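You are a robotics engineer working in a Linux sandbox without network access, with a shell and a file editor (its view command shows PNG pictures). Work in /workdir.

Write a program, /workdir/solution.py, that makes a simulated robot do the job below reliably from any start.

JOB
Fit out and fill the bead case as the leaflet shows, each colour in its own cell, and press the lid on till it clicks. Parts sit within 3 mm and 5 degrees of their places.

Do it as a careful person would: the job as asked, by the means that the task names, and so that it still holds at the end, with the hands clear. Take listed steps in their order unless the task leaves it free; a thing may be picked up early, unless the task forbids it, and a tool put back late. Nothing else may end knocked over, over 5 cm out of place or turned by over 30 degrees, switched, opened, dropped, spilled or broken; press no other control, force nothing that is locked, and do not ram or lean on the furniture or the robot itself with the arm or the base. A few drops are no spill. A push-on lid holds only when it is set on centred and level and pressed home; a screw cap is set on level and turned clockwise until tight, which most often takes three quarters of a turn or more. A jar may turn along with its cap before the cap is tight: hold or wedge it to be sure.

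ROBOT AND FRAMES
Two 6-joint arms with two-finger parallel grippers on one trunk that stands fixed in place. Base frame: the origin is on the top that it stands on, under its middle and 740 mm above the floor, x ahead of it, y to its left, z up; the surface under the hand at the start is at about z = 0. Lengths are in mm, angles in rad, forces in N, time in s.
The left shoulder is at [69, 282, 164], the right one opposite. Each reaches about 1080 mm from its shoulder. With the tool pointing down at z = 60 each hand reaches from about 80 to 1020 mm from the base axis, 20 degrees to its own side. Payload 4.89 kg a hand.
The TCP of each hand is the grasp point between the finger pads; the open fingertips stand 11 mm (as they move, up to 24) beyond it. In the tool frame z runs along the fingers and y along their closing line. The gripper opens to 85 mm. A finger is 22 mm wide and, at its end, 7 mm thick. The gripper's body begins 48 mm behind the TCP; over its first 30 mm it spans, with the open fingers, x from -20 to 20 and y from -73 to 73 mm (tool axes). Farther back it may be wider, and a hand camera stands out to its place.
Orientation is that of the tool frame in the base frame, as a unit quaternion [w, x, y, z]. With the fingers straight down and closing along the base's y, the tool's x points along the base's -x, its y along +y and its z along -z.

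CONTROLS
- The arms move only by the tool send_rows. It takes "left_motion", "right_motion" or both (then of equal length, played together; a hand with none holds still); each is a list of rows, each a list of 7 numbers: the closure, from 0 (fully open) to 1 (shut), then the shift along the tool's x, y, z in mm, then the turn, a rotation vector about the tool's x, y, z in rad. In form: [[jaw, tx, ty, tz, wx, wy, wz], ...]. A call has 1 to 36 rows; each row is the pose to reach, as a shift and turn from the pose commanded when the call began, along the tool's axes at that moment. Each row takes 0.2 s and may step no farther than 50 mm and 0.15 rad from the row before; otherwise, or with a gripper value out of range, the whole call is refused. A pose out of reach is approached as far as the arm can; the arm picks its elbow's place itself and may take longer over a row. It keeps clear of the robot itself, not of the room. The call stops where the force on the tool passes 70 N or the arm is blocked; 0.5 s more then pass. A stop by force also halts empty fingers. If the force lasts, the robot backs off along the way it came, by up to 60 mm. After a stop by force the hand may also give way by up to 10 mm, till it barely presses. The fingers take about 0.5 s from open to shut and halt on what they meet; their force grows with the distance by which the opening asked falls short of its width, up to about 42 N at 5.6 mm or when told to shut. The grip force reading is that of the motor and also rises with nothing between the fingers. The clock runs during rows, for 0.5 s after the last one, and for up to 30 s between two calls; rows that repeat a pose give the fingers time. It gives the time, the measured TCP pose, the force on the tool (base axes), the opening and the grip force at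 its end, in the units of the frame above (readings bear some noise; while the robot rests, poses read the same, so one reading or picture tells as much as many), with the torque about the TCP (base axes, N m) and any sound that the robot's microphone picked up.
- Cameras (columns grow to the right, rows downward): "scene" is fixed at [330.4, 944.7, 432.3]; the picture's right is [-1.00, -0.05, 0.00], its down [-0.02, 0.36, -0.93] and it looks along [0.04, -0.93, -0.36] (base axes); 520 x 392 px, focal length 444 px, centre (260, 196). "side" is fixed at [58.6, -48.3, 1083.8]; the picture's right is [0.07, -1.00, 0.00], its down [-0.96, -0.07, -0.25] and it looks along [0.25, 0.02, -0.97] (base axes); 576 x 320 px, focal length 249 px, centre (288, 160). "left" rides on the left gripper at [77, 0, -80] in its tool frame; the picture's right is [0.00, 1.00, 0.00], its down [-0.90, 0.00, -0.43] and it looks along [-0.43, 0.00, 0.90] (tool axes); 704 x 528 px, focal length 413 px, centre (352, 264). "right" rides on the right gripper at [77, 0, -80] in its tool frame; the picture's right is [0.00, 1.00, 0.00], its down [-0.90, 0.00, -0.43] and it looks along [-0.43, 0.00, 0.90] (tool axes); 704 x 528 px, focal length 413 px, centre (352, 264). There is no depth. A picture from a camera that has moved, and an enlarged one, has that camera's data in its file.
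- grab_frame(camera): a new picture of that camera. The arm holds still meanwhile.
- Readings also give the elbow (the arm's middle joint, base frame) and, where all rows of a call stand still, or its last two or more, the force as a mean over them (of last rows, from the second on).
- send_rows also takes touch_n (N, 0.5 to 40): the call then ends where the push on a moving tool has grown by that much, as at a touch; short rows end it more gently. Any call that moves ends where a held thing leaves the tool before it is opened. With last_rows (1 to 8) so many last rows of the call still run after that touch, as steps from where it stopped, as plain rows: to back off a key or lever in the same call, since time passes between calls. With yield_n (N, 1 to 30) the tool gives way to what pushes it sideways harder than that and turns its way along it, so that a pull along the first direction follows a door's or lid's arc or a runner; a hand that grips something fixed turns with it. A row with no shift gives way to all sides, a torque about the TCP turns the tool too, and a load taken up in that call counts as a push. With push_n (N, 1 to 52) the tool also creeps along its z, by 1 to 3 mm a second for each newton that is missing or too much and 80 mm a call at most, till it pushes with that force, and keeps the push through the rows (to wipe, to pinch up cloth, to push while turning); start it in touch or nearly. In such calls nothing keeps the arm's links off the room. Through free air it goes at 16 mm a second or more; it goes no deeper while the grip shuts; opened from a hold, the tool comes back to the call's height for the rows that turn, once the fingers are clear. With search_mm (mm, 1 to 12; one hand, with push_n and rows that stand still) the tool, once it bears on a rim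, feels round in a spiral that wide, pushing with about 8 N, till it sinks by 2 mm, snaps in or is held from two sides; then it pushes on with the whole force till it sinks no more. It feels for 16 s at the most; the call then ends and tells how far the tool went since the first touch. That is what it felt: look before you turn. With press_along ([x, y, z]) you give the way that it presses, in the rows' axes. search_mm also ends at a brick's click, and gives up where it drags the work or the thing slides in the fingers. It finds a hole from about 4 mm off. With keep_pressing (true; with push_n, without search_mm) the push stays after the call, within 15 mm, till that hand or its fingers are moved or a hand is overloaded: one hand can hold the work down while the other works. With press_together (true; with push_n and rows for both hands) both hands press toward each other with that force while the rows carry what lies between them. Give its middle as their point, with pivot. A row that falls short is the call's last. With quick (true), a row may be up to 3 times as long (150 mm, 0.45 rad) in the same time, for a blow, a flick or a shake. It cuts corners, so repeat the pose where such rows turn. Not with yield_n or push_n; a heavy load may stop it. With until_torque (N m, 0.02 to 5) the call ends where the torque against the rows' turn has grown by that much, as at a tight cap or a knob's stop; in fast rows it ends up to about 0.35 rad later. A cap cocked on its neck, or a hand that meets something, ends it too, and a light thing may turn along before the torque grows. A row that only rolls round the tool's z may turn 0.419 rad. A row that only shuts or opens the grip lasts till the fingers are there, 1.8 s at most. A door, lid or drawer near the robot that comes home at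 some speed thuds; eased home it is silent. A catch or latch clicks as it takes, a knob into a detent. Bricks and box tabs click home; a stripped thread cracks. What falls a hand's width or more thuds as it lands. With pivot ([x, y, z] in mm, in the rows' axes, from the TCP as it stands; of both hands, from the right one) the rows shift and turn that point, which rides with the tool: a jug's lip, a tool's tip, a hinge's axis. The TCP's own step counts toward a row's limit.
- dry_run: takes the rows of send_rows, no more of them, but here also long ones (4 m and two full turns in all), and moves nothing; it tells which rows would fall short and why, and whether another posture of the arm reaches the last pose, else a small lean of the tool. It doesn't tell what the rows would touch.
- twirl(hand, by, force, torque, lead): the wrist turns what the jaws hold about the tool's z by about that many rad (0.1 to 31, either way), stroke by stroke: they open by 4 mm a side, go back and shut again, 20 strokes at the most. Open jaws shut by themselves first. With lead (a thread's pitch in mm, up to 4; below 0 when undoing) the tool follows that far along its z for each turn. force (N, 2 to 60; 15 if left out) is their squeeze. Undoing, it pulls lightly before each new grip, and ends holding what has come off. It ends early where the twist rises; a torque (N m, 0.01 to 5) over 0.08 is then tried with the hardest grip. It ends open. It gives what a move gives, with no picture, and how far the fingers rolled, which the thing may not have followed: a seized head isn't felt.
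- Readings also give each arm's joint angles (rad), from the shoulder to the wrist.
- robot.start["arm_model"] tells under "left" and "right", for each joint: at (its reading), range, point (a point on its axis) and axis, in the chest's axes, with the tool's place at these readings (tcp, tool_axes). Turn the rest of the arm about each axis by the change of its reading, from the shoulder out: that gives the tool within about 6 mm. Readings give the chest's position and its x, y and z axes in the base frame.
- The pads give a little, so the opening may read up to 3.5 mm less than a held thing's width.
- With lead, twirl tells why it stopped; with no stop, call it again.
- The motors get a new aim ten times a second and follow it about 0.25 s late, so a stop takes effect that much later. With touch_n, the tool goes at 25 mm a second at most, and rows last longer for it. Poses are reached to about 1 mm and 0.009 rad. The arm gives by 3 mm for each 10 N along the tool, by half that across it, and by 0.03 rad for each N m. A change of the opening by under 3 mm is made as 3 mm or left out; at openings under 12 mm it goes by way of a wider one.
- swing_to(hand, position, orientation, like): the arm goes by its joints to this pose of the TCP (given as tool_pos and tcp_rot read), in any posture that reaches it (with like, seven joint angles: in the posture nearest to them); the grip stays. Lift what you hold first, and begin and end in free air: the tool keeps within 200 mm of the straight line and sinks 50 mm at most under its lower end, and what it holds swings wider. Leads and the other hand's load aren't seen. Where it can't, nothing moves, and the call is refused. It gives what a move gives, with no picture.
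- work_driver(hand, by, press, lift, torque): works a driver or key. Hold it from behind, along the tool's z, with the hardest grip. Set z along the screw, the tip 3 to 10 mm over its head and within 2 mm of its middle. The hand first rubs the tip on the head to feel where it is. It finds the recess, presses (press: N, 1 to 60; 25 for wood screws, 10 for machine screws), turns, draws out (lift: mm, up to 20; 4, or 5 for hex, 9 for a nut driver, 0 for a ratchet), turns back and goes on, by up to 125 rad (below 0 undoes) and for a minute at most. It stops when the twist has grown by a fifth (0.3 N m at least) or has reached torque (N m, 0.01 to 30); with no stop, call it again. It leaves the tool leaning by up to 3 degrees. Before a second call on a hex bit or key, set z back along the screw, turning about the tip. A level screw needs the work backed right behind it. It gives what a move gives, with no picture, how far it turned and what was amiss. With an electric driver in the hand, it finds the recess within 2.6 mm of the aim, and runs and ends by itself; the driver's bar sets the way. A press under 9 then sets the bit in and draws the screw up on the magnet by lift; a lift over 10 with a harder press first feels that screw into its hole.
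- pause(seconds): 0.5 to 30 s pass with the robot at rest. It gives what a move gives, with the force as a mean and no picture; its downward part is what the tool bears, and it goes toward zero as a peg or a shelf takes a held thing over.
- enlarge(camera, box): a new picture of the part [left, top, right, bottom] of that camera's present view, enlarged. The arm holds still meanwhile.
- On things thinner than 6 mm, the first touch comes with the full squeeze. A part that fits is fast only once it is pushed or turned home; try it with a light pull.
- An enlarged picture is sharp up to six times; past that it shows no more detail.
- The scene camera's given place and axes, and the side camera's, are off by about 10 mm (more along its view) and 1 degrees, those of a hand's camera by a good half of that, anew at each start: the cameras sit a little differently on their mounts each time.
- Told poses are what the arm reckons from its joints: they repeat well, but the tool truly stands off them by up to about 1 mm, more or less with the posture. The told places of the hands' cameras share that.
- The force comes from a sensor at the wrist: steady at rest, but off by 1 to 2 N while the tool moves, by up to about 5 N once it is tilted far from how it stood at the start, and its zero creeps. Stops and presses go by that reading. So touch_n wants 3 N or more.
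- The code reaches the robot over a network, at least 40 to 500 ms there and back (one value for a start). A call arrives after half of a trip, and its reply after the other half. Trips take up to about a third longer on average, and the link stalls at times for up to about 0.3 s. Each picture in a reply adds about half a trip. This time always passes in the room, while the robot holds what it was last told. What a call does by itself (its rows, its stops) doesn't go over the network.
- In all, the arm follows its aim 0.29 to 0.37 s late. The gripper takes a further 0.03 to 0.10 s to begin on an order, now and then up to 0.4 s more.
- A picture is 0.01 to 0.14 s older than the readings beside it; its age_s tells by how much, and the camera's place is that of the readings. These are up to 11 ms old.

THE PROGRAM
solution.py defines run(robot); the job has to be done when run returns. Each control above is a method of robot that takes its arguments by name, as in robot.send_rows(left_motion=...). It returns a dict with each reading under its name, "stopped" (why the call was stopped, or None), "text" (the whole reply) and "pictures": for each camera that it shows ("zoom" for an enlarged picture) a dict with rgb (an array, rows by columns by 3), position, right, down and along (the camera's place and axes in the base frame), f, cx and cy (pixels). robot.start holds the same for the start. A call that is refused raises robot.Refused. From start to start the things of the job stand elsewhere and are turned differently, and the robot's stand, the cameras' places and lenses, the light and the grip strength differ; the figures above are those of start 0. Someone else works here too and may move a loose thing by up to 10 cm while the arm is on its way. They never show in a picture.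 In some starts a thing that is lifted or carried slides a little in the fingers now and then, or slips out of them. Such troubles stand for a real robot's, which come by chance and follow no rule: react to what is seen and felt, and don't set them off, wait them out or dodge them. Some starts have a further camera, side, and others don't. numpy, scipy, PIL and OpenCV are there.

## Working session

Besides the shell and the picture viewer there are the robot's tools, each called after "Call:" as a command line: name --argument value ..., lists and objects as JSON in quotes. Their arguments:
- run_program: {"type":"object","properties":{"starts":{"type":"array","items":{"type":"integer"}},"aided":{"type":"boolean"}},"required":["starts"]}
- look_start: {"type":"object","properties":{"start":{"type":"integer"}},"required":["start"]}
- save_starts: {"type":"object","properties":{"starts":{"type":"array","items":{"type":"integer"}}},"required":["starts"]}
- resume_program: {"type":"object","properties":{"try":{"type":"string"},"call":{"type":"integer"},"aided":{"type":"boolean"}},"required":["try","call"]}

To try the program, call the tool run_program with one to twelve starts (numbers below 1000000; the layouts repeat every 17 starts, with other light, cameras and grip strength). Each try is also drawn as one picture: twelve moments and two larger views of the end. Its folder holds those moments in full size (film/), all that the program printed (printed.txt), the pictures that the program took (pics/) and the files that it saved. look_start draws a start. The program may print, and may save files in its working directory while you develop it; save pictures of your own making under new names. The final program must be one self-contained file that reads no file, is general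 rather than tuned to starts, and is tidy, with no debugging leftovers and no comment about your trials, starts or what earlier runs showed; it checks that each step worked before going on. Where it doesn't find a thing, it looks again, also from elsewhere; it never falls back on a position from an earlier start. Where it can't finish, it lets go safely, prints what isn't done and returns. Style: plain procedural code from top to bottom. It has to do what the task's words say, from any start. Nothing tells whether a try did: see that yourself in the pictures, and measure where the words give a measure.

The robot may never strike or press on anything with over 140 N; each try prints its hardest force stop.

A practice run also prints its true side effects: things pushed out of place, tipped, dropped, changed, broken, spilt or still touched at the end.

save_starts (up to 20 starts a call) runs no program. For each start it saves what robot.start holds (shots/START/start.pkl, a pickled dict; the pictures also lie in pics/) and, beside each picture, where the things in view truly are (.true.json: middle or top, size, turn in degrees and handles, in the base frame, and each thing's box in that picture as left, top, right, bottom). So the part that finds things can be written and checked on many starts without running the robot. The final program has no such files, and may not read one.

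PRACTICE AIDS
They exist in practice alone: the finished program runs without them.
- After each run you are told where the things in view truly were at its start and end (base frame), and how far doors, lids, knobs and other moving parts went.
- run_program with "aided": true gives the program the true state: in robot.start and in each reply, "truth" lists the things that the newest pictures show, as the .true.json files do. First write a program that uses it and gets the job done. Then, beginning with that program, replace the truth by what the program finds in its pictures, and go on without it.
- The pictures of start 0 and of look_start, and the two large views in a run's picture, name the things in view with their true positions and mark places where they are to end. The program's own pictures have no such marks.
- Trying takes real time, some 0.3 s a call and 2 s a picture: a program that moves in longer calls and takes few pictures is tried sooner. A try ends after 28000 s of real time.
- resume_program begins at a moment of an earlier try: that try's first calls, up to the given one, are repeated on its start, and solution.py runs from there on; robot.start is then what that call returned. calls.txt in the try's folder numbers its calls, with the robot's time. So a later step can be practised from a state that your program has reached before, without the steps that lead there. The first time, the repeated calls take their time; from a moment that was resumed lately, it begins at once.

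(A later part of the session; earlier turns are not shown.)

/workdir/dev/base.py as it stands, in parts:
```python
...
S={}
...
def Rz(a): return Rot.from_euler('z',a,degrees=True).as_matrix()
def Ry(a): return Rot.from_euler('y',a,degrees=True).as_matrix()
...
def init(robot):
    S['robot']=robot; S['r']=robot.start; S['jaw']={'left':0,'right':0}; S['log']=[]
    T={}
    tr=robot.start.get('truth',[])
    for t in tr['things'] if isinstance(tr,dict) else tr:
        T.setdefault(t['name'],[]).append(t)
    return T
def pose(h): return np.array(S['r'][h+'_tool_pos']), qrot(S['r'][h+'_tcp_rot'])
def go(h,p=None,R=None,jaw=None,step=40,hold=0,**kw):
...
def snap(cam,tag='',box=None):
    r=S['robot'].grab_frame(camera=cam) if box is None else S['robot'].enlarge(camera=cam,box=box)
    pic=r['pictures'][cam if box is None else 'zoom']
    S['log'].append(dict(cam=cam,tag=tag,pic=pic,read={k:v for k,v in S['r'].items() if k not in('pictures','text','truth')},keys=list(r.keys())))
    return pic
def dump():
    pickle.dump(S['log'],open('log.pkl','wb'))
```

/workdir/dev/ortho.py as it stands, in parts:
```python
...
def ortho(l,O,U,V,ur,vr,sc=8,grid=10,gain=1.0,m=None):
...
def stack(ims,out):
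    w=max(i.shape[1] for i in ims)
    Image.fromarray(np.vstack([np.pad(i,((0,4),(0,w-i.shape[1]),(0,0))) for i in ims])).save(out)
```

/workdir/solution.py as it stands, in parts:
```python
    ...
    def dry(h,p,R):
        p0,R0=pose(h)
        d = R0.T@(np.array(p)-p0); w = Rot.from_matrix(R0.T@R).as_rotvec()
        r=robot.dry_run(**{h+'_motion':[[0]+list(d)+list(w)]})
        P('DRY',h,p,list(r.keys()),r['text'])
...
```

View /workdir/tmp/a.png

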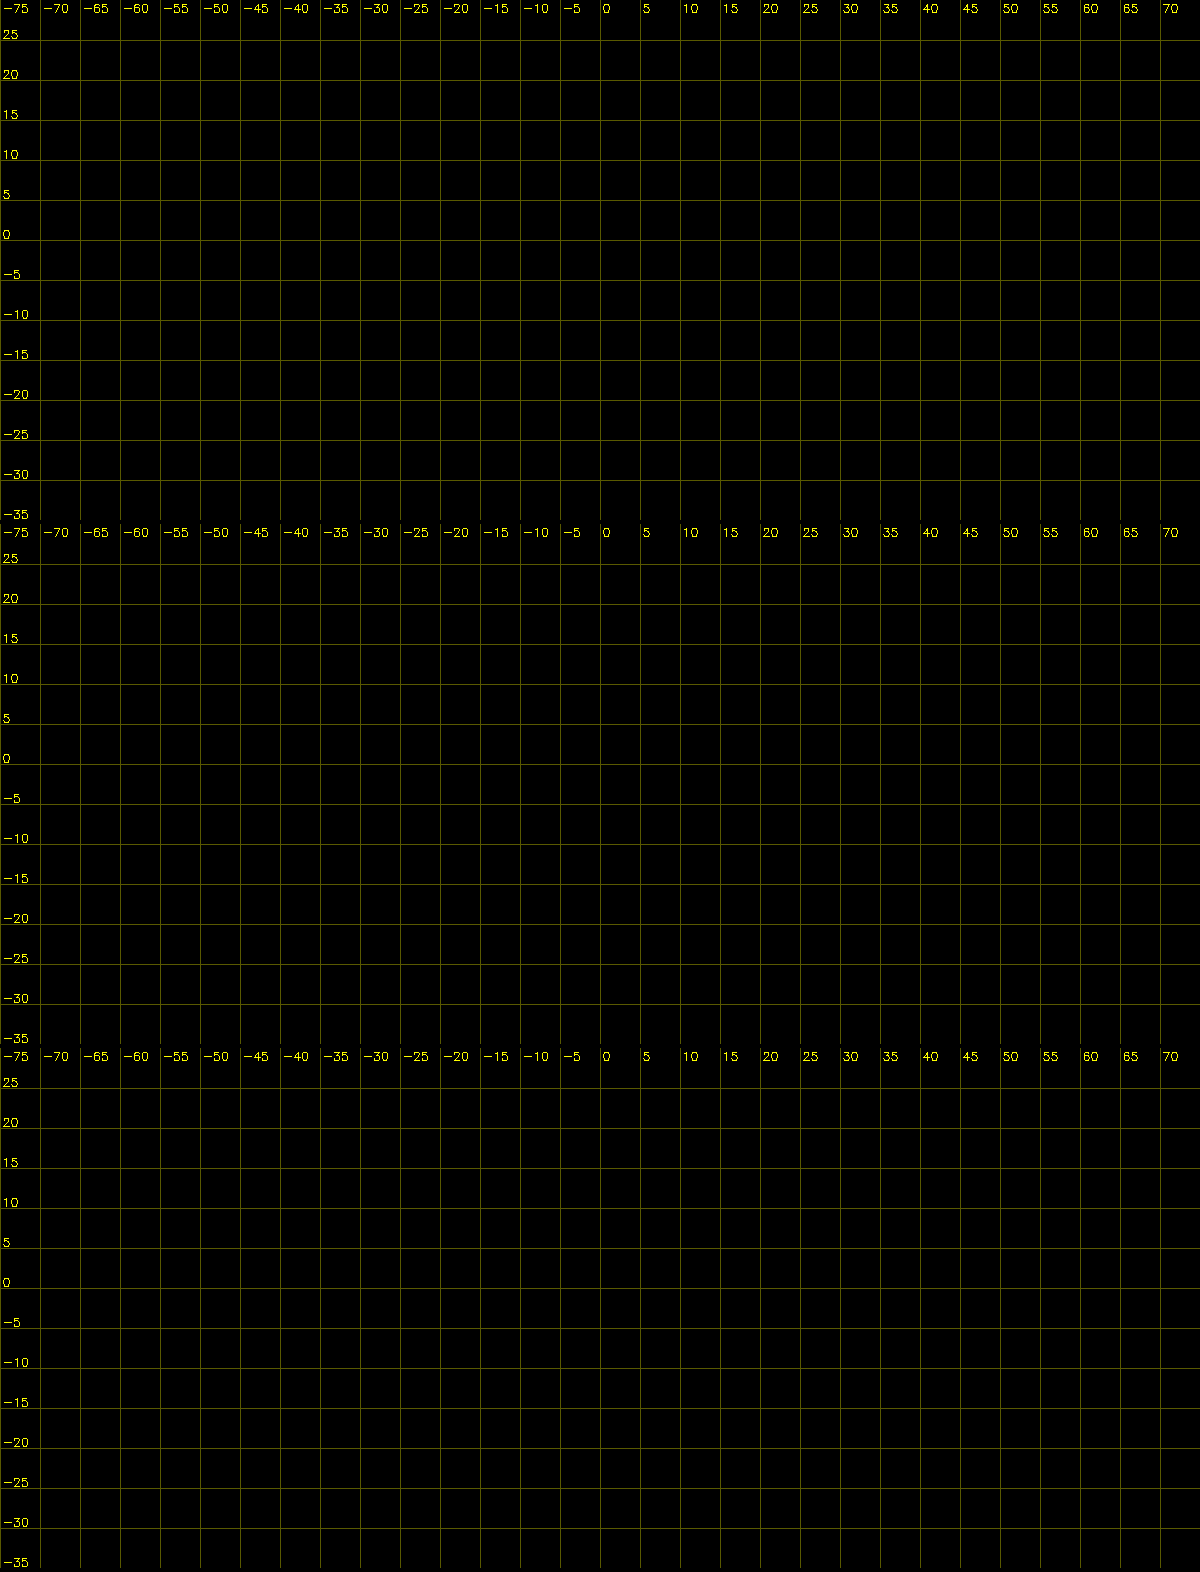

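View /workdir/tmp/b.png

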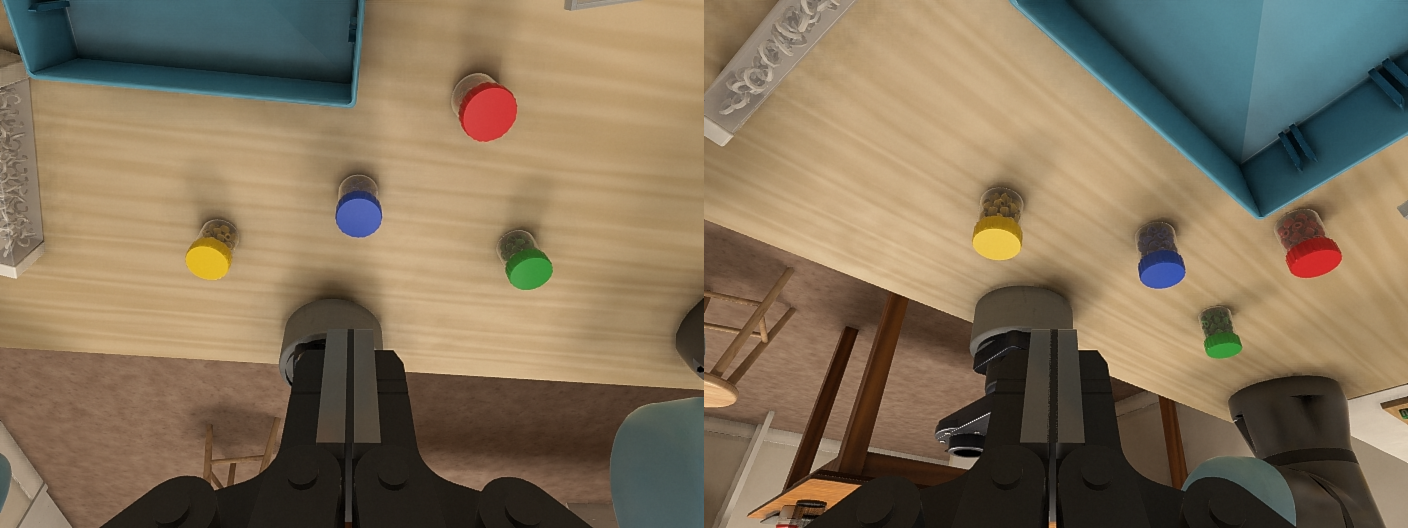

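```bash
cd /workdir; python3 -c "
import pickle, numpy as np
from PIL import Image
L=pickle.load(open('runs/006_start0/log.pkl','rb'))
print({k:v for k,v in L[1]['read'].items() if 'tool' in k or 'rot' in k or 'joint' in k})
Image.fromarray(np.hstack([L[1]['pic']['rgb'],L[5]['pic']['rgb']])).save('tmp/b.png')
"
```

```text
{'left_tool_pos': [399.1, 55.2, 203.4], 'left_tcp_rot': [0.494, 0.492, 0.52, -0.493], 'left_joint angles': [-0.033, 0.171, 0.0, 2.56, 2.595, 0.026, -1.681], 'right_tool_pos': [399.7, -0.7, 299.7], 'right_tcp_rot': [-0.159, -0.688, 0.69, -0.155], 'right_joint angles': [0.778, 0.298, 0.0, 1.325, 1.292, 1.881, -0.738], "left joints allow a turn about the tool's z of": [1.92, -4.887]}
```

View /workdir/tmp/b.png

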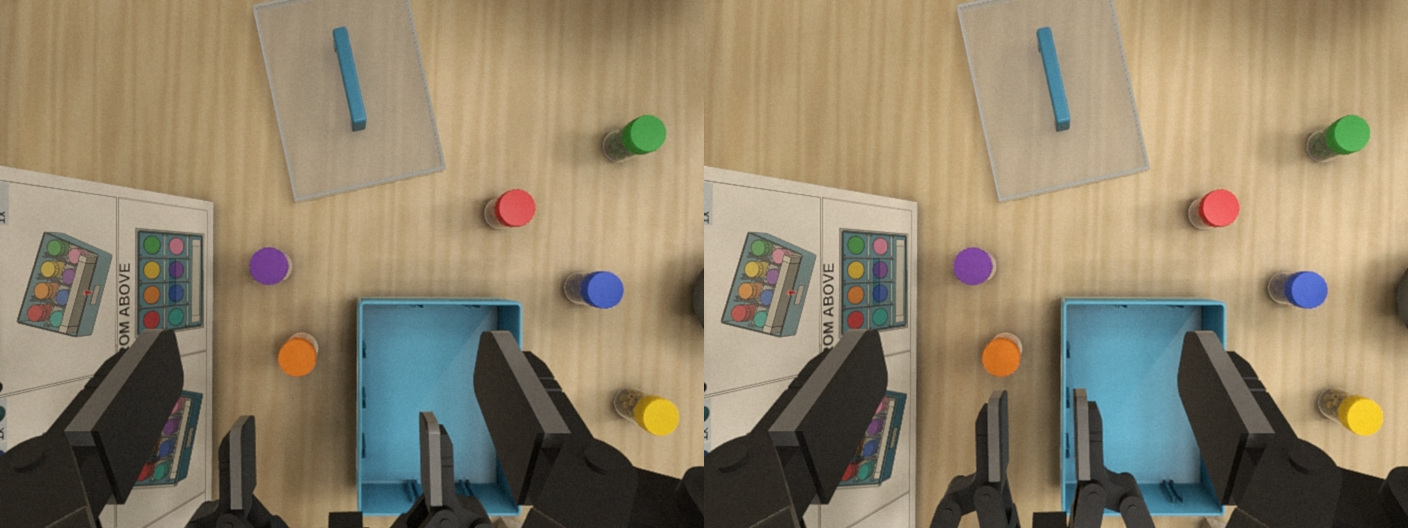

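```bash
cd /workdir; cat dev/base.py > solution.py; cat >> solution.py <<'EOF'
def run(robot):
    T=init(robot)
    f=open('out.txt','w')
    def P(*a): print(*a,file=f,flush=True)
    for h in ('left','right'):
        p,R=pose(h); go(h,[400,p[1],340],D)
    go('left',[400,20,200],Rz(-100)@Ry(-90)@D)
    go('right',[400,10,320],Rz(90)@Ry(25.5)@D)
    for j in (0,0.6,1):
        go('left',jaw=j,hold=3); snap('right','grip',box=[212,220,492,430]); snap('right','gripw')
    go('right',[400,-250,330],D)
    go('left',[320,92,200],D)
    go('left',[320,92,130],D,jaw=0.6,hold=3); snap('left','case')
    wall=92.34+90
    for k,depth in enumerate((3,6,9,12,15,20,26)):
        z=52+23.1-depth
        go('left',[312,92,z],D,hold=2)
        y=wall-17-7+1+3*k
        go('left',[312,y-20,z],D,hold=2)
        r=go('left',[312,y,z],D,step=2,hold=2)
        P(depth,r['left_tool_pos'],r['left_contact_force'],r['left_opening'])
        S['log'].append(dict(tag='push',read={k:v for k,v in r.items() if k!='truth'}))
        go('left',[312,92,z],D)
        go('left',[320,100,130],D,hold=3); snap('left','case')
    dump()
EOF
```

```text
(no output)
```

Call:
run_program --starts '[0]' --aided true

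```text
start 0: the program ran to its end; ended at 93 s after 59 calls; force stops 0; side effects: none; picture: runs/007_start0/film.png
truly, at the start (base frame, mm): bead case middle [312.0, 92.0, 26.0], turned -90.0 degrees; long divider middle [466.0, 330.0, 19.0], turned -84.0 degrees; long divider middle [433.0, 327.0, 19.0], turned -84.0 degrees; short divider middle [334.0, 315.0, 19.0], turned -84.0 degrees; short divider middle [367.0, 319.0, 19.0], turned -84.0 degrees; short divider middle [400.0, 323.0, 19.0], turned -84.0 degrees; bead pot middle [243.0, -83.0, 21.0], turned -36.0 degrees; bead pot middle [438.0, 51.0, 21.0], turned -8.0 degrees; bead pot middle [113.0, 104.0, 21.0], turned -166.0 degrees; bead pot middle [125.0, -151.0, 21.0], turned 176.0 degrees; bead pot middle [208.0, 402.0, 21.0], turned 128.0 degrees; bead pot middle [163.0, -10.0, 21.0], turned -161.0 degrees; bead pot middle [464.0, -30.0, 21.0], turned 177.0 degrees; bead pot middle [160.0, 319.0, 21.0], turned -61.0 degrees; clip box middle [164.0, 248.0, 20.0], turned -15.0 degrees; case lid middle [393.0, -203.0, 19.0], turned -77.0 degrees
truly, at the end (base frame, mm): bead case middle [313.0, 117.0, 26.0], turned -90.0 degrees; long divider middle [466.0, 330.0, 19.0], turned -84.0 degrees; long divider middle [433.0, 327.0, 19.0], turned -84.0 degrees; short divider middle [334.0, 315.0, 19.0], turned -84.0 degrees; short divider middle [367.0, 319.0, 19.0], turned -84.0 degrees; short divider middle [400.0, 323.0, 19.0], turned -84.0 degrees; bead pot middle [243.0, -83.0, 21.0], turned -36.0 degrees; bead pot middle [438.0, 51.0, 21.0], turned -8.0 degrees; bead pot middle [113.0, 104.0, 21.0], turned -166.0 degrees; bead pot middle [125.0, -151.0, 21.0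], turned 176.0 degrees; bead pot middle [208.0, 402.0, 21.0], turned 128.0 degrees; bead pot middle [163.0, -10.0, 21.0], turned -161.0 degrees; bead pot middle [464.0, -30.0, 21.0], turned 177.0 degrees; bead pot middle [160.0, 319.0, 21.0], turned -61.0 degrees; clip box middle [164.0, 248.0, 20.0], turned -15.0 degrees; case lid middle [393.0, -203.0, 19.0], turned -77.0 degrees
```

```bash
cd /workdir; cat runs/007_start0/out.txt; cat > tmp/o.py <<'EOF'
import sys; sys.path.insert(0,'dev')
from ortho import *
L=pickle.load(open('runs/007_start0/log.pkl','rb'))
def qrot(q): return Rot.from_quat([q[1],q[2],q[3],q[0]]).as_matrix()
ims=[]
for i in (0,2,4):
    l=L[i]; R=qrot(l['read']['left_tcp_rot']); p=np.array(l['read']['left_tool_pos'])
    ims.append(ortho(l,p-R[:,0]*9,R[:,1],R[:,2],(-75,75),(-35 if i else -25,30 if i else 15),sc=7,grid=5,gain=2.0))
stack(ims,'tmp/a.png')
for l in L[6:]:
    if l['tag']=='push': last=l['read']['left_tool_pos']; continue
    a=ortho(l,[312,0,51.5],[0,1,0],[1,0,0],(-30,230),(-30,30),sc=10,grid=1000).astype(float)
    pr=((a[...,2]-a[...,0])/(a[...,2]+a[...,0]+20))[40:250].mean(0); g=np.gradient(cv2.GaussianBlur(pr[None],(0,0),3)[0])
    lo=g[30:700].argmax()+30; hi=1900+g[1900:2550].argmin()
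    print(lo/10-30,hi/10-30,(lo+hi)/20-30, 'inner wall - tool y - 17 =', (lo+hi)/20-30+90-last[1]-17 if 'last' in dir() else '')
EOF
python3 tmp/o.py
```

```text
3 [311.8, 159.1, 71.7] [0.3, -1.4, 0.3] 34.0
6 [312.0, 161.7, 69.4] [0.5, -1.4, 0.1] 34.0
9 [312.1, 165.2, 66.4] [0.1, -1.1, 0.7] 34.0
12 [312.4, 168.4, 63.7] [0.1, -1.0, 0.4] 34.0
15 [312.6, 171.3, 59.8] [0.2, -1.2, 0.3] 34.0
20 [311.6, 174.7, 55.4] [0.0, -1.2, 0.2] 34.0
26 [312.3, 176.6, 49.4] [0.0, -0.8, 0.1] 34.0
0.3000000000000007 164.1 82.2 inner wall - tool y - 17 = 
0.5 185.4 92.95 inner wall - tool y - 17 = 6.849999999999994
3.6000000000000014 188.5 96.05 inner wall - tool y - 17 = 7.350000000000023
12.5 197.1 104.80000000000001 inner wall - tool y - 17 = 12.600000000000023
16.700000000000003 201.1 108.9 inner wall - tool y - 17 = 13.5
19.700000000000003 204.2 111.94999999999999 inner wall - tool y - 17 = 13.649999999999977
22.799999999999997 207.6 115.19999999999999 inner wall - tool y - 17 = 13.5
24.9 209.6 117.25 inner wall - tool y - 17 = 13.650000000000006
```

View /workdir/tmp/a.png

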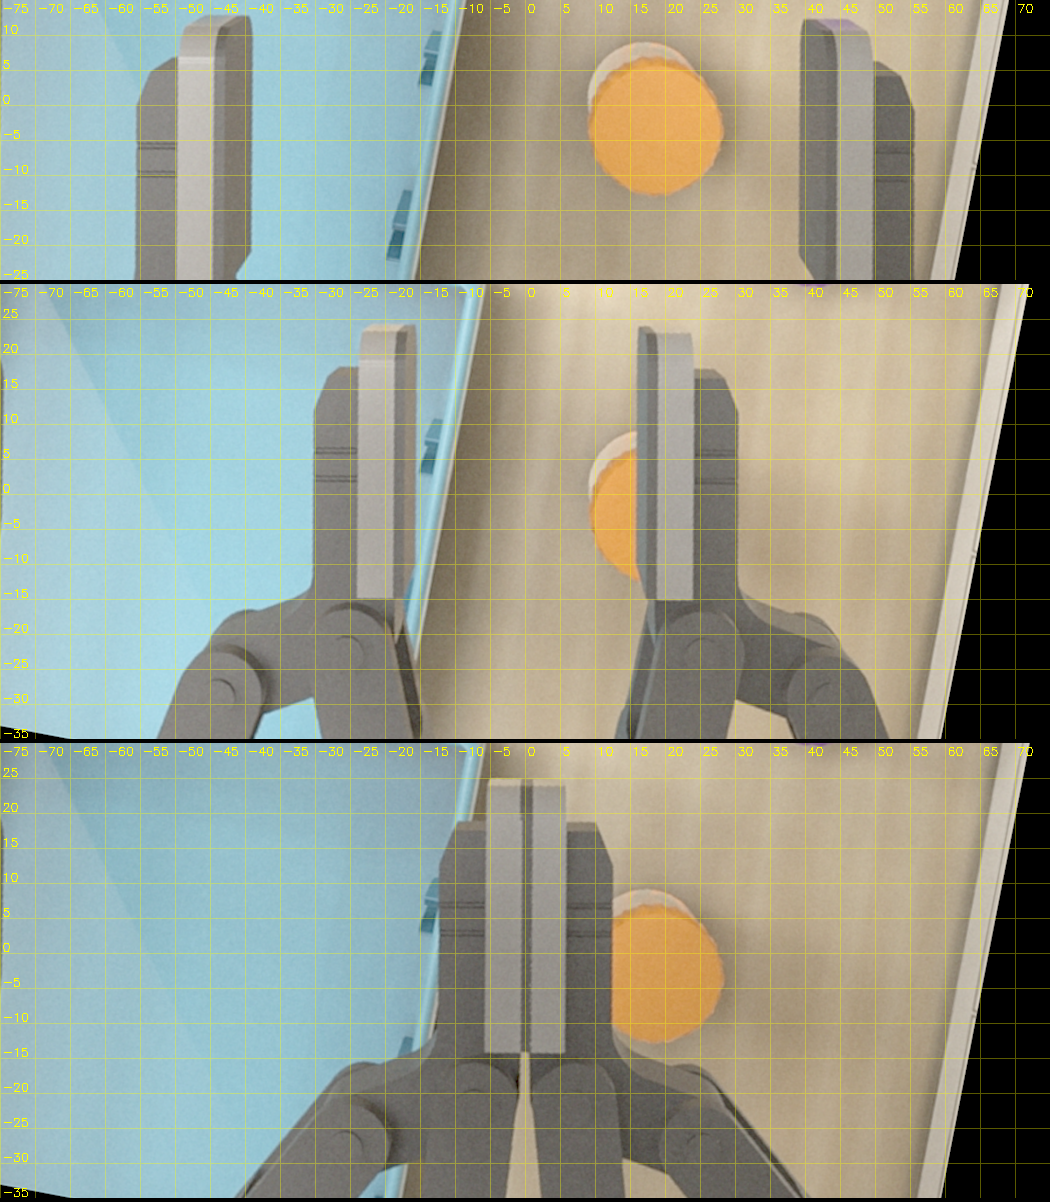

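```bash
cd /workdir; cat dev/base.py > solution.py; cat >> solution.py <<'EOF'
import time
def run(robot):
    T=init(robot)
    rng=np.random.default_rng(0)
    out=[]
    for h in ('left','right'):
        p,R=pose(h); go(h,[400,p[1],340],D)
    go('left',[450,420,340],D); go('right',[450,-420,340],D)
    for h,s in (('left',1),('right',-1)):
        go(h,[380,s*180,150],D)
        p0,R0=pose(h)
        for i in range(220):
            yaw=s*rng.uniform(-190,130); pitch=rng.choice([0,0,-20,20,-35,35,-50,50])
            R=Rz(yaw)@Ry(pitch)@D
            if i%3==0: tgt=np.array([rng.uniform(-20,40),rng.uniform(-60,60),rng.uniform(40,200)])
            else: tgt=np.array([rng.uniform(20,150),s*rng.uniform(270,440),rng.choice([45,55,55,100,150])])
            mid=np.array([380,s*180,tgt[2]])
            rows=[]
            rows.append([0,0,0,0,0,0,-np.radians(yaw)/2])
            for q,RR in ((p0,Rz(yaw)@D),(mid,R),(tgt,R)):
                rows.append([0]+list(R0.T@(q-p0))+list(Rot.from_matrix(R0.T@RR).as_rotvec()))
            t=time.time()
            try: txt=robot.dry_run(**{h+'_motion':rows})['text']
            except robot.Refused as e: txt='REF '+str(e)
            out.append((h,yaw,pitch,mid,tgt,txt,time.time()-t))
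        go(h,[450,s*420,340],D)
    pickle.dump(out,open('dry.pkl','wb'))
EOF
```

```text
(no output)
```

Call:
run_program --starts '[0]' --aided true

```text
start 0: the program ran to its end; ended at 50 s after 448 calls; force stops 0; side effects: none; picture: runs/008_start0/film.png
truly, at the start (base frame, mm): bead case middle [312.0, 92.0, 26.0], turned -90.0 degrees; long divider middle [466.0, 330.0, 19.0], turned -84.0 degrees; long divider middle [433.0, 327.0, 19.0], turned -84.0 degrees; short divider middle [334.0, 315.0, 19.0], turned -84.0 degrees; short divider middle [367.0, 319.0, 19.0], turned -84.0 degrees; short divider middle [400.0, 323.0, 19.0], turned -84.0 degrees; bead pot middle [243.0, -83.0, 21.0], turned -36.0 degrees; bead pot middle [438.0, 51.0, 21.0], turned -8.0 degrees; bead pot middle [113.0, 104.0, 21.0], turned -166.0 degrees; bead pot middle [125.0, -151.0, 21.0], turned 176.0 degrees; bead pot middle [208.0, 402.0, 21.0], turned 128.0 degrees; bead pot middle [163.0, -10.0, 21.0], turned -161.0 degrees; bead pot middle [464.0, -30.0, 21.0], turned 177.0 degrees; bead pot middle [160.0, 319.0, 21.0], turned -61.0 degrees; clip box middle [164.0, 248.0, 20.0], turned -15.0 degrees; case lid middle [393.0, -203.0, 19.0], turned -77.0 degrees
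truly, at the end (base frame, mm): bead case middle [312.0, 92.0, 26.0], turned -90.0 degrees; long divider middle [466.0, 330.0, 19.0], turned -84.0 degrees; long divider middle [433.0, 327.0, 19.0], turned -84.0 degrees; short divider middle [334.0, 315.0, 19.0], turned -84.0 degrees; short divider middle [367.0, 319.0, 19.0], turned -84.0 degrees; short divider middle [400.0, 323.0, 19.0], turned -84.0 degrees; bead pot middle [243.0, -83.0, 21.0], turned -36.0 degrees; bead pot middle [438.0, 51.0, 21.0], turned -8.0 degrees; bead pot middle [113.0, 104.0, 21.0], turned -166.0 degrees; bead pot middle [125.0, -151.0, 21.0], turned 176.0 degrees; bead pot middle [208.0, 402.0, 21.0], turned 128.0 degrees; bead pot middle [163.0, -10.0, 21.0], turned -161.0 degrees; bead pot middle [464.0, -30.0, 21.0], turned 177.0 degrees; bead pot middle [160.0, 319.0, 21.0], turned -61.0 degrees; clip box middle [164.0, 248.0, 20.0], turned -15.0 degrees; case lid middle [393.0, -203.0, 19.0], turned -77.0 degrees
```

```bash
cd /workdir; python3 -c "
import pickle,re,collections,numpy as np
o=pickle.load(open('runs/008_start0/dry.pkl','rb'))
print(np.mean([x[6] for x in o]),np.max([x[6] for x in o]))
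c=collections.Counter(re.sub(r'-?[\d.]+','#',x[5]) for x in o)
for k,v in c.most_common(14): print(v,k[:330])
"; tail -3 runs/008_start0/calls.txt
```

```text
0.2063521607355638 0.4138679504394531
157 right hand would fall short: row # (row #: the arm would meet the robot's body; short by # mm and # rad; no clear posture reaches the last pose from here)
149 left hand would fall short: row # (row #: the arm would meet the robot's body; short by # mm and # rad; no clear posture reaches the last pose from here)
30 left hand would fall short: row # (row #: the arm would meet the robot's body; short by # mm and # rad; no clear posture reaches the last pose from here; it does with the tool turned by [#, #, #] rad about the base axes)
28 right hand would fall short: row # (row #: the arm would meet the robot's body; short by # mm and # rad; no clear posture reaches the last pose from here; it does with the tool turned by [#, #, #] rad about the base axes)
25 every row is in reach
10 left hand would fall short: row #, # (row #: the arm would meet the robot's body; short by # mm and # rad; no clear posture reaches the last pose from here)
6 right hand would fall short: row #, # (row #: the arm would meet the robot's body; short by # mm and # rad; no clear posture reaches the last pose from here)
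6 right hand would fall short: row #, #, # (row #: joint # at its end (# is at the shoulder); short by # mm and # rad; no clear posture reaches the last pose from here)
5 left hand would fall short: row #, #, # (row #: joint # at its end (# is at the shoulder); short by # mm and # rad; no clear posture reaches the last pose from here)
4 left hand would fall short: row # (row #: the arm would meet the robot's body; short by # mm and # rad; another posture of the arm reaches the last pose)
4 right hand would fall short: row # (row #: joint # at its end (# is at the shoulder); short by # mm and # rad; no clear posture reaches the last pose from here)
3 left hand would fall short: row # (row #: joint # at its end (# is at the shoulder); short by # mm and # rad; no clear posture reaches the last pose from here)
3 left hand would fall short: row # (row #: joint # at its end (# is at the shoulder); short by # mm and # rad; no clear posture reaches the last pose from here; it does with the tool turned by [#, #, #] rad about the base axes)
2 left hand would fall short: row #, #, # (row #: joint # at its end (# is at the shoulder); short by # mm and # rad; no clear posture reaches the last pose from here; it does with the tool turned by [#, #, #] rad about the base axes)
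446 47.2 s dry_run
447 47.3 s dry_run
448 49.6 s send_rows
```

```bash
cd /workdir; cat > dev/fitcol.py <<'EOF'
import pickle,re,numpy as np
from scipy.spatial.transform import Rotation as Rot
from scipy.optimize import least_squares
np.set_printoptions(suppress=True,precision=1,linewidth=160)
D = np.array([[-1,0,0],[0,1,0],[0,0,-1.]])
def axes(y,p): return Rot.from_euler('ZY',[y,p],degrees=True).as_matrix()@D
def ik(h,p,R):
    s=1 if h=='left' else -1
    base=np.array([60,420*s,164.]); z=R[:,2]
    W=p-242*z; d=W-base; rho=np.hypot(d[0],d[1])
    if rho<=134: return None
    az=np.arctan2(d[1],d[0])+s*np.arcsin(134/rho)
    u=np.array([np.cos(az),np.sin(az),0]); v=np.array([-u[1],u[0],0]); up=np.array([0,0,1.])
    a5=np.cross(z,v); a5/=np.linalg.norm(a5)
    w2=W-100*a5; w1=w2+s*127*v
    r,hh=(w1-base)@u,w1[2]-164; L=np.hypot(r,hh)
    c=(L*L-425**2-392**2)/(2*425*392)
    if abs(c)>1: return None
    q3=np.arccos(c); q2=np.arctan2(r,hh)-np.arctan2(392*np.sin(q3),425+392*np.cos(q3))
    el=base+425*(np.sin(q2)*u+np.cos(q2)*up)
    q4=q2+q3+np.arctan2(a5[2],a5@u)
    q6=np.arctan2(np.cross(a5,-R[:,0])@-z,a5@-R[:,0])
    return dict(base=base,v=-s*v,el=el,w1=w1,w2=w2,W=W,q=[az,q2,q3,q4,np.arccos(z@v),q6])
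def seg(P,a,b):
    t=np.clip((P-a)@(b-a)/((b-a)@(b-a)),0,1); return np.linalg.norm(P-a-t[:,None]*(b-a),axis=1)
def parts(h,p,R,x):
    k=ik(h,p,R)
    T=np.array([[0,x[0],0],[0,-x[0],0],[0,x[1],-45],[0,-x[1],-45],[0,0,-90],[0,0,-130],[0,0,-180],[0,0,-242],[x[2],0,x[3]]])
    P=np.vstack([p+T@R.T,k['w2'],k['w1']]); r=np.array([x[4],x[4],x[5],x[5],x[6],x[6],x[7],x[8],x[9],x[8],x[8]])
    b=k['base']; v=k['v']
    C=[(b*[1,1,0],b+[0,0,x[10]],x[11]),(b,b+x[12]*v,x[13]),(b+138*v,k['el']+138*v,x[14]),(np.array([x[15],0,0]),np.array([x[16],0,x[17]]),x[18]),(np.array([x[19],0,100]),np.array([x[20],0,500]),x[21])]
    M=np.array([seg(P,a,c)-rr-r for a,c,rr in C]); M[2,-1]+=0
    return M
if __name__=='__main__':
    print(ik('left',np.array([664.3,324.1,291.9]),D)['q'], ik('right',np.array([399.7,-0.7,299.7]),axes(90,25.5))['q'])
    o=pickle.load(open('runs/008_start0/dry.pkl','rb'))
    B=[];OK=[]
    for h,yaw,pitch,mid,tgt,txt,_ in o:
        m=re.search(r"short: row 4 \(row 4: the arm would meet the robot's body; short by ([\d.]+) mm and 0.0 rad",txt)
        if m:
            d=(tgt-mid)/np.linalg.norm(tgt-mid); p=tgt-d*float(m[1])
            if ik(h,p,axes(yaw,pitch)): B.append((h,p,axes(yaw,pitch),yaw,pitch))
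        elif txt.startswith('every'): OK.append((h,tgt,axes(yaw,pitch)))
        elif 'joint' in txt and 'row 4 (' in txt:
            m=re.search(r"joint (\d).*short by ([\d.]+) mm",txt); d=(tgt-mid)/np.linalg.norm(tgt-mid); print(h,m[1],np.round(ik(h,tgt-d*float(m[2]),axes(yaw,pitch))['q'],2).tolist())
    x0=np.array([47,45,77,-85,15,25,42,42,48,28,0,75,138,62,55,0,0,70,52,-10,-60,25.])
    def res(x): return np.r_[[parts(h,p,R,x).min() for h,p,R,*_ in B],[min(0,parts(h,p,R,x).min()) for h,p,R in OK],(x-x0)*0.1]
    r=least_squares(res,x0,loss='soft_l1',f_scale=3)
    print(len(B),len(OK)); print(x0); print(r.x); e=r.fun[:len(B)]; print(np.percentile(e,[0,2,10,50,90,98,100]))
    import collections
    print(collections.Counter(tuple(map(int,np.unravel_index(parts(h,p,R,r.x).argmin(),(5,11)))) for h,p,R,*_ in B))
    for (h,p,R,y,pi),ee in zip(B,e):
        if abs(ee)>12: print(h,p,round(y),pi,round(ee),np.array(np.unravel_index(parts(h,p,R,r.x).argmin(),(5,11))))
EOF
python3 dev/fitcol.py
```

```text
[np.float64(0.06340957244501638), np.float64(0.25498120478188935), np.float64(1.4215192949743483), np.float64(1.6765004997562376), np.float64(1.5707963267948966), np.float64(-0.06340957244501638)] [np.float64(0.7787657209143667), np.float64(0.29415963827629454), np.float64(1.3298546183732918), np.float64(1.3007390172477131), np.float64(1.8822362804800647), np.float64(0.740843832893377)]
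left 6 [-0.03, -0.21, 2.24, 1.42, 1.62, -3.07]
left 6 [0.04, 0.02, 2.43, 1.58, 1.66, -3.07]
left 6 [-0.92, -0.16, 2.63, 2.82, 1.6, 3.07]
left 6 [-0.91, -0.43, 2.29, 1.86, 1.57, 3.07]
left 6 [0.2, -0.48, 2.54, 1.46, 1.62, -3.07]
left 6 [-1.11, 0.34, 1.68, 1.15, 1.5, 3.08]
right 6 [-0.05, -0.87, 2.56, 1.69, 1.57, 3.07]
right 6 [0.98, 0.11, 1.9, 1.4, 1.62, -3.07]
right 6 [-0.33, -0.33, 2.61, 1.67, 1.52, 3.07]
right 6 [0.89, -0.43, 2.64, 2.56, 1.55, -3.07]
364 25
[ 47.  45.  77. -85.  15.  25.  42.  42.  48.  28.   0.  75. 138.  62.  55.   0.   0.  70.  52. -10. -60.  25.]
[  44.    54.2   82.5 -102.6   16.7   25.3   53.5   42.    53.2   19.2    7.8   95.1  139.3   85.6   55.    33.1   -1.8   77.9   32.9    3.5 -103.6   14.6]
[-24.3 -14.3  -5.7   0.2   4.1   7.8  11.2]
Counter({(0, 10): 133, (1, 3): 29, (1, 2): 26, (1, 8): 24, (0, 0): 14, (4, 7): 11, (1, 4): 11, (4, 3): 11, (4, 2): 11, (3, 1): 10, (1, 1): 9, (1, 0): 9, (0, 1): 9, (3, 0): 8, (0, 2): 7, (4, 5): 6, (4, 4): 5, (3, 2): 5, (4, 8): 5, (4, 9): 5, (4, 1): 3, (0, 8): 3, (4, 0): 3, (3, 3): 3, (0, 3): 2, (3, 4): 1, (3, 8): 1})
left [186.1 323.6 150. ] 45 -35 -16 [0 2]
left [161.4 290.4 150. ] 19 -35 -14 [0 2]
left [155.8 357.  100. ] 100 -35 -24 [1 2]
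left [142.  320.5 100. ] -110 35 -18 [0 1]
left [192.1 340.  100. ] -97 20 -15 [1 3]
right [ 163.4 -330.2  150. ] -71 -50 -14 [0 1]
right [ 171.6 -274.   150. ] 146 0 -14 [1 2]
right [ 129.8 -328.9  150. ] 59 50 -16 [1 0]
right [ 150.1 -358.   100. ] -105 -50 -24 [0 1]
right [ 131.5 -282.5  150. ] 130 20 -14 [1 2]
right [ 38.2 -36.5 143.8] -67 -20 -13 [4 4]
right [ 136.6 -323.9  150. ] 84 35 -15 [1 0]
```

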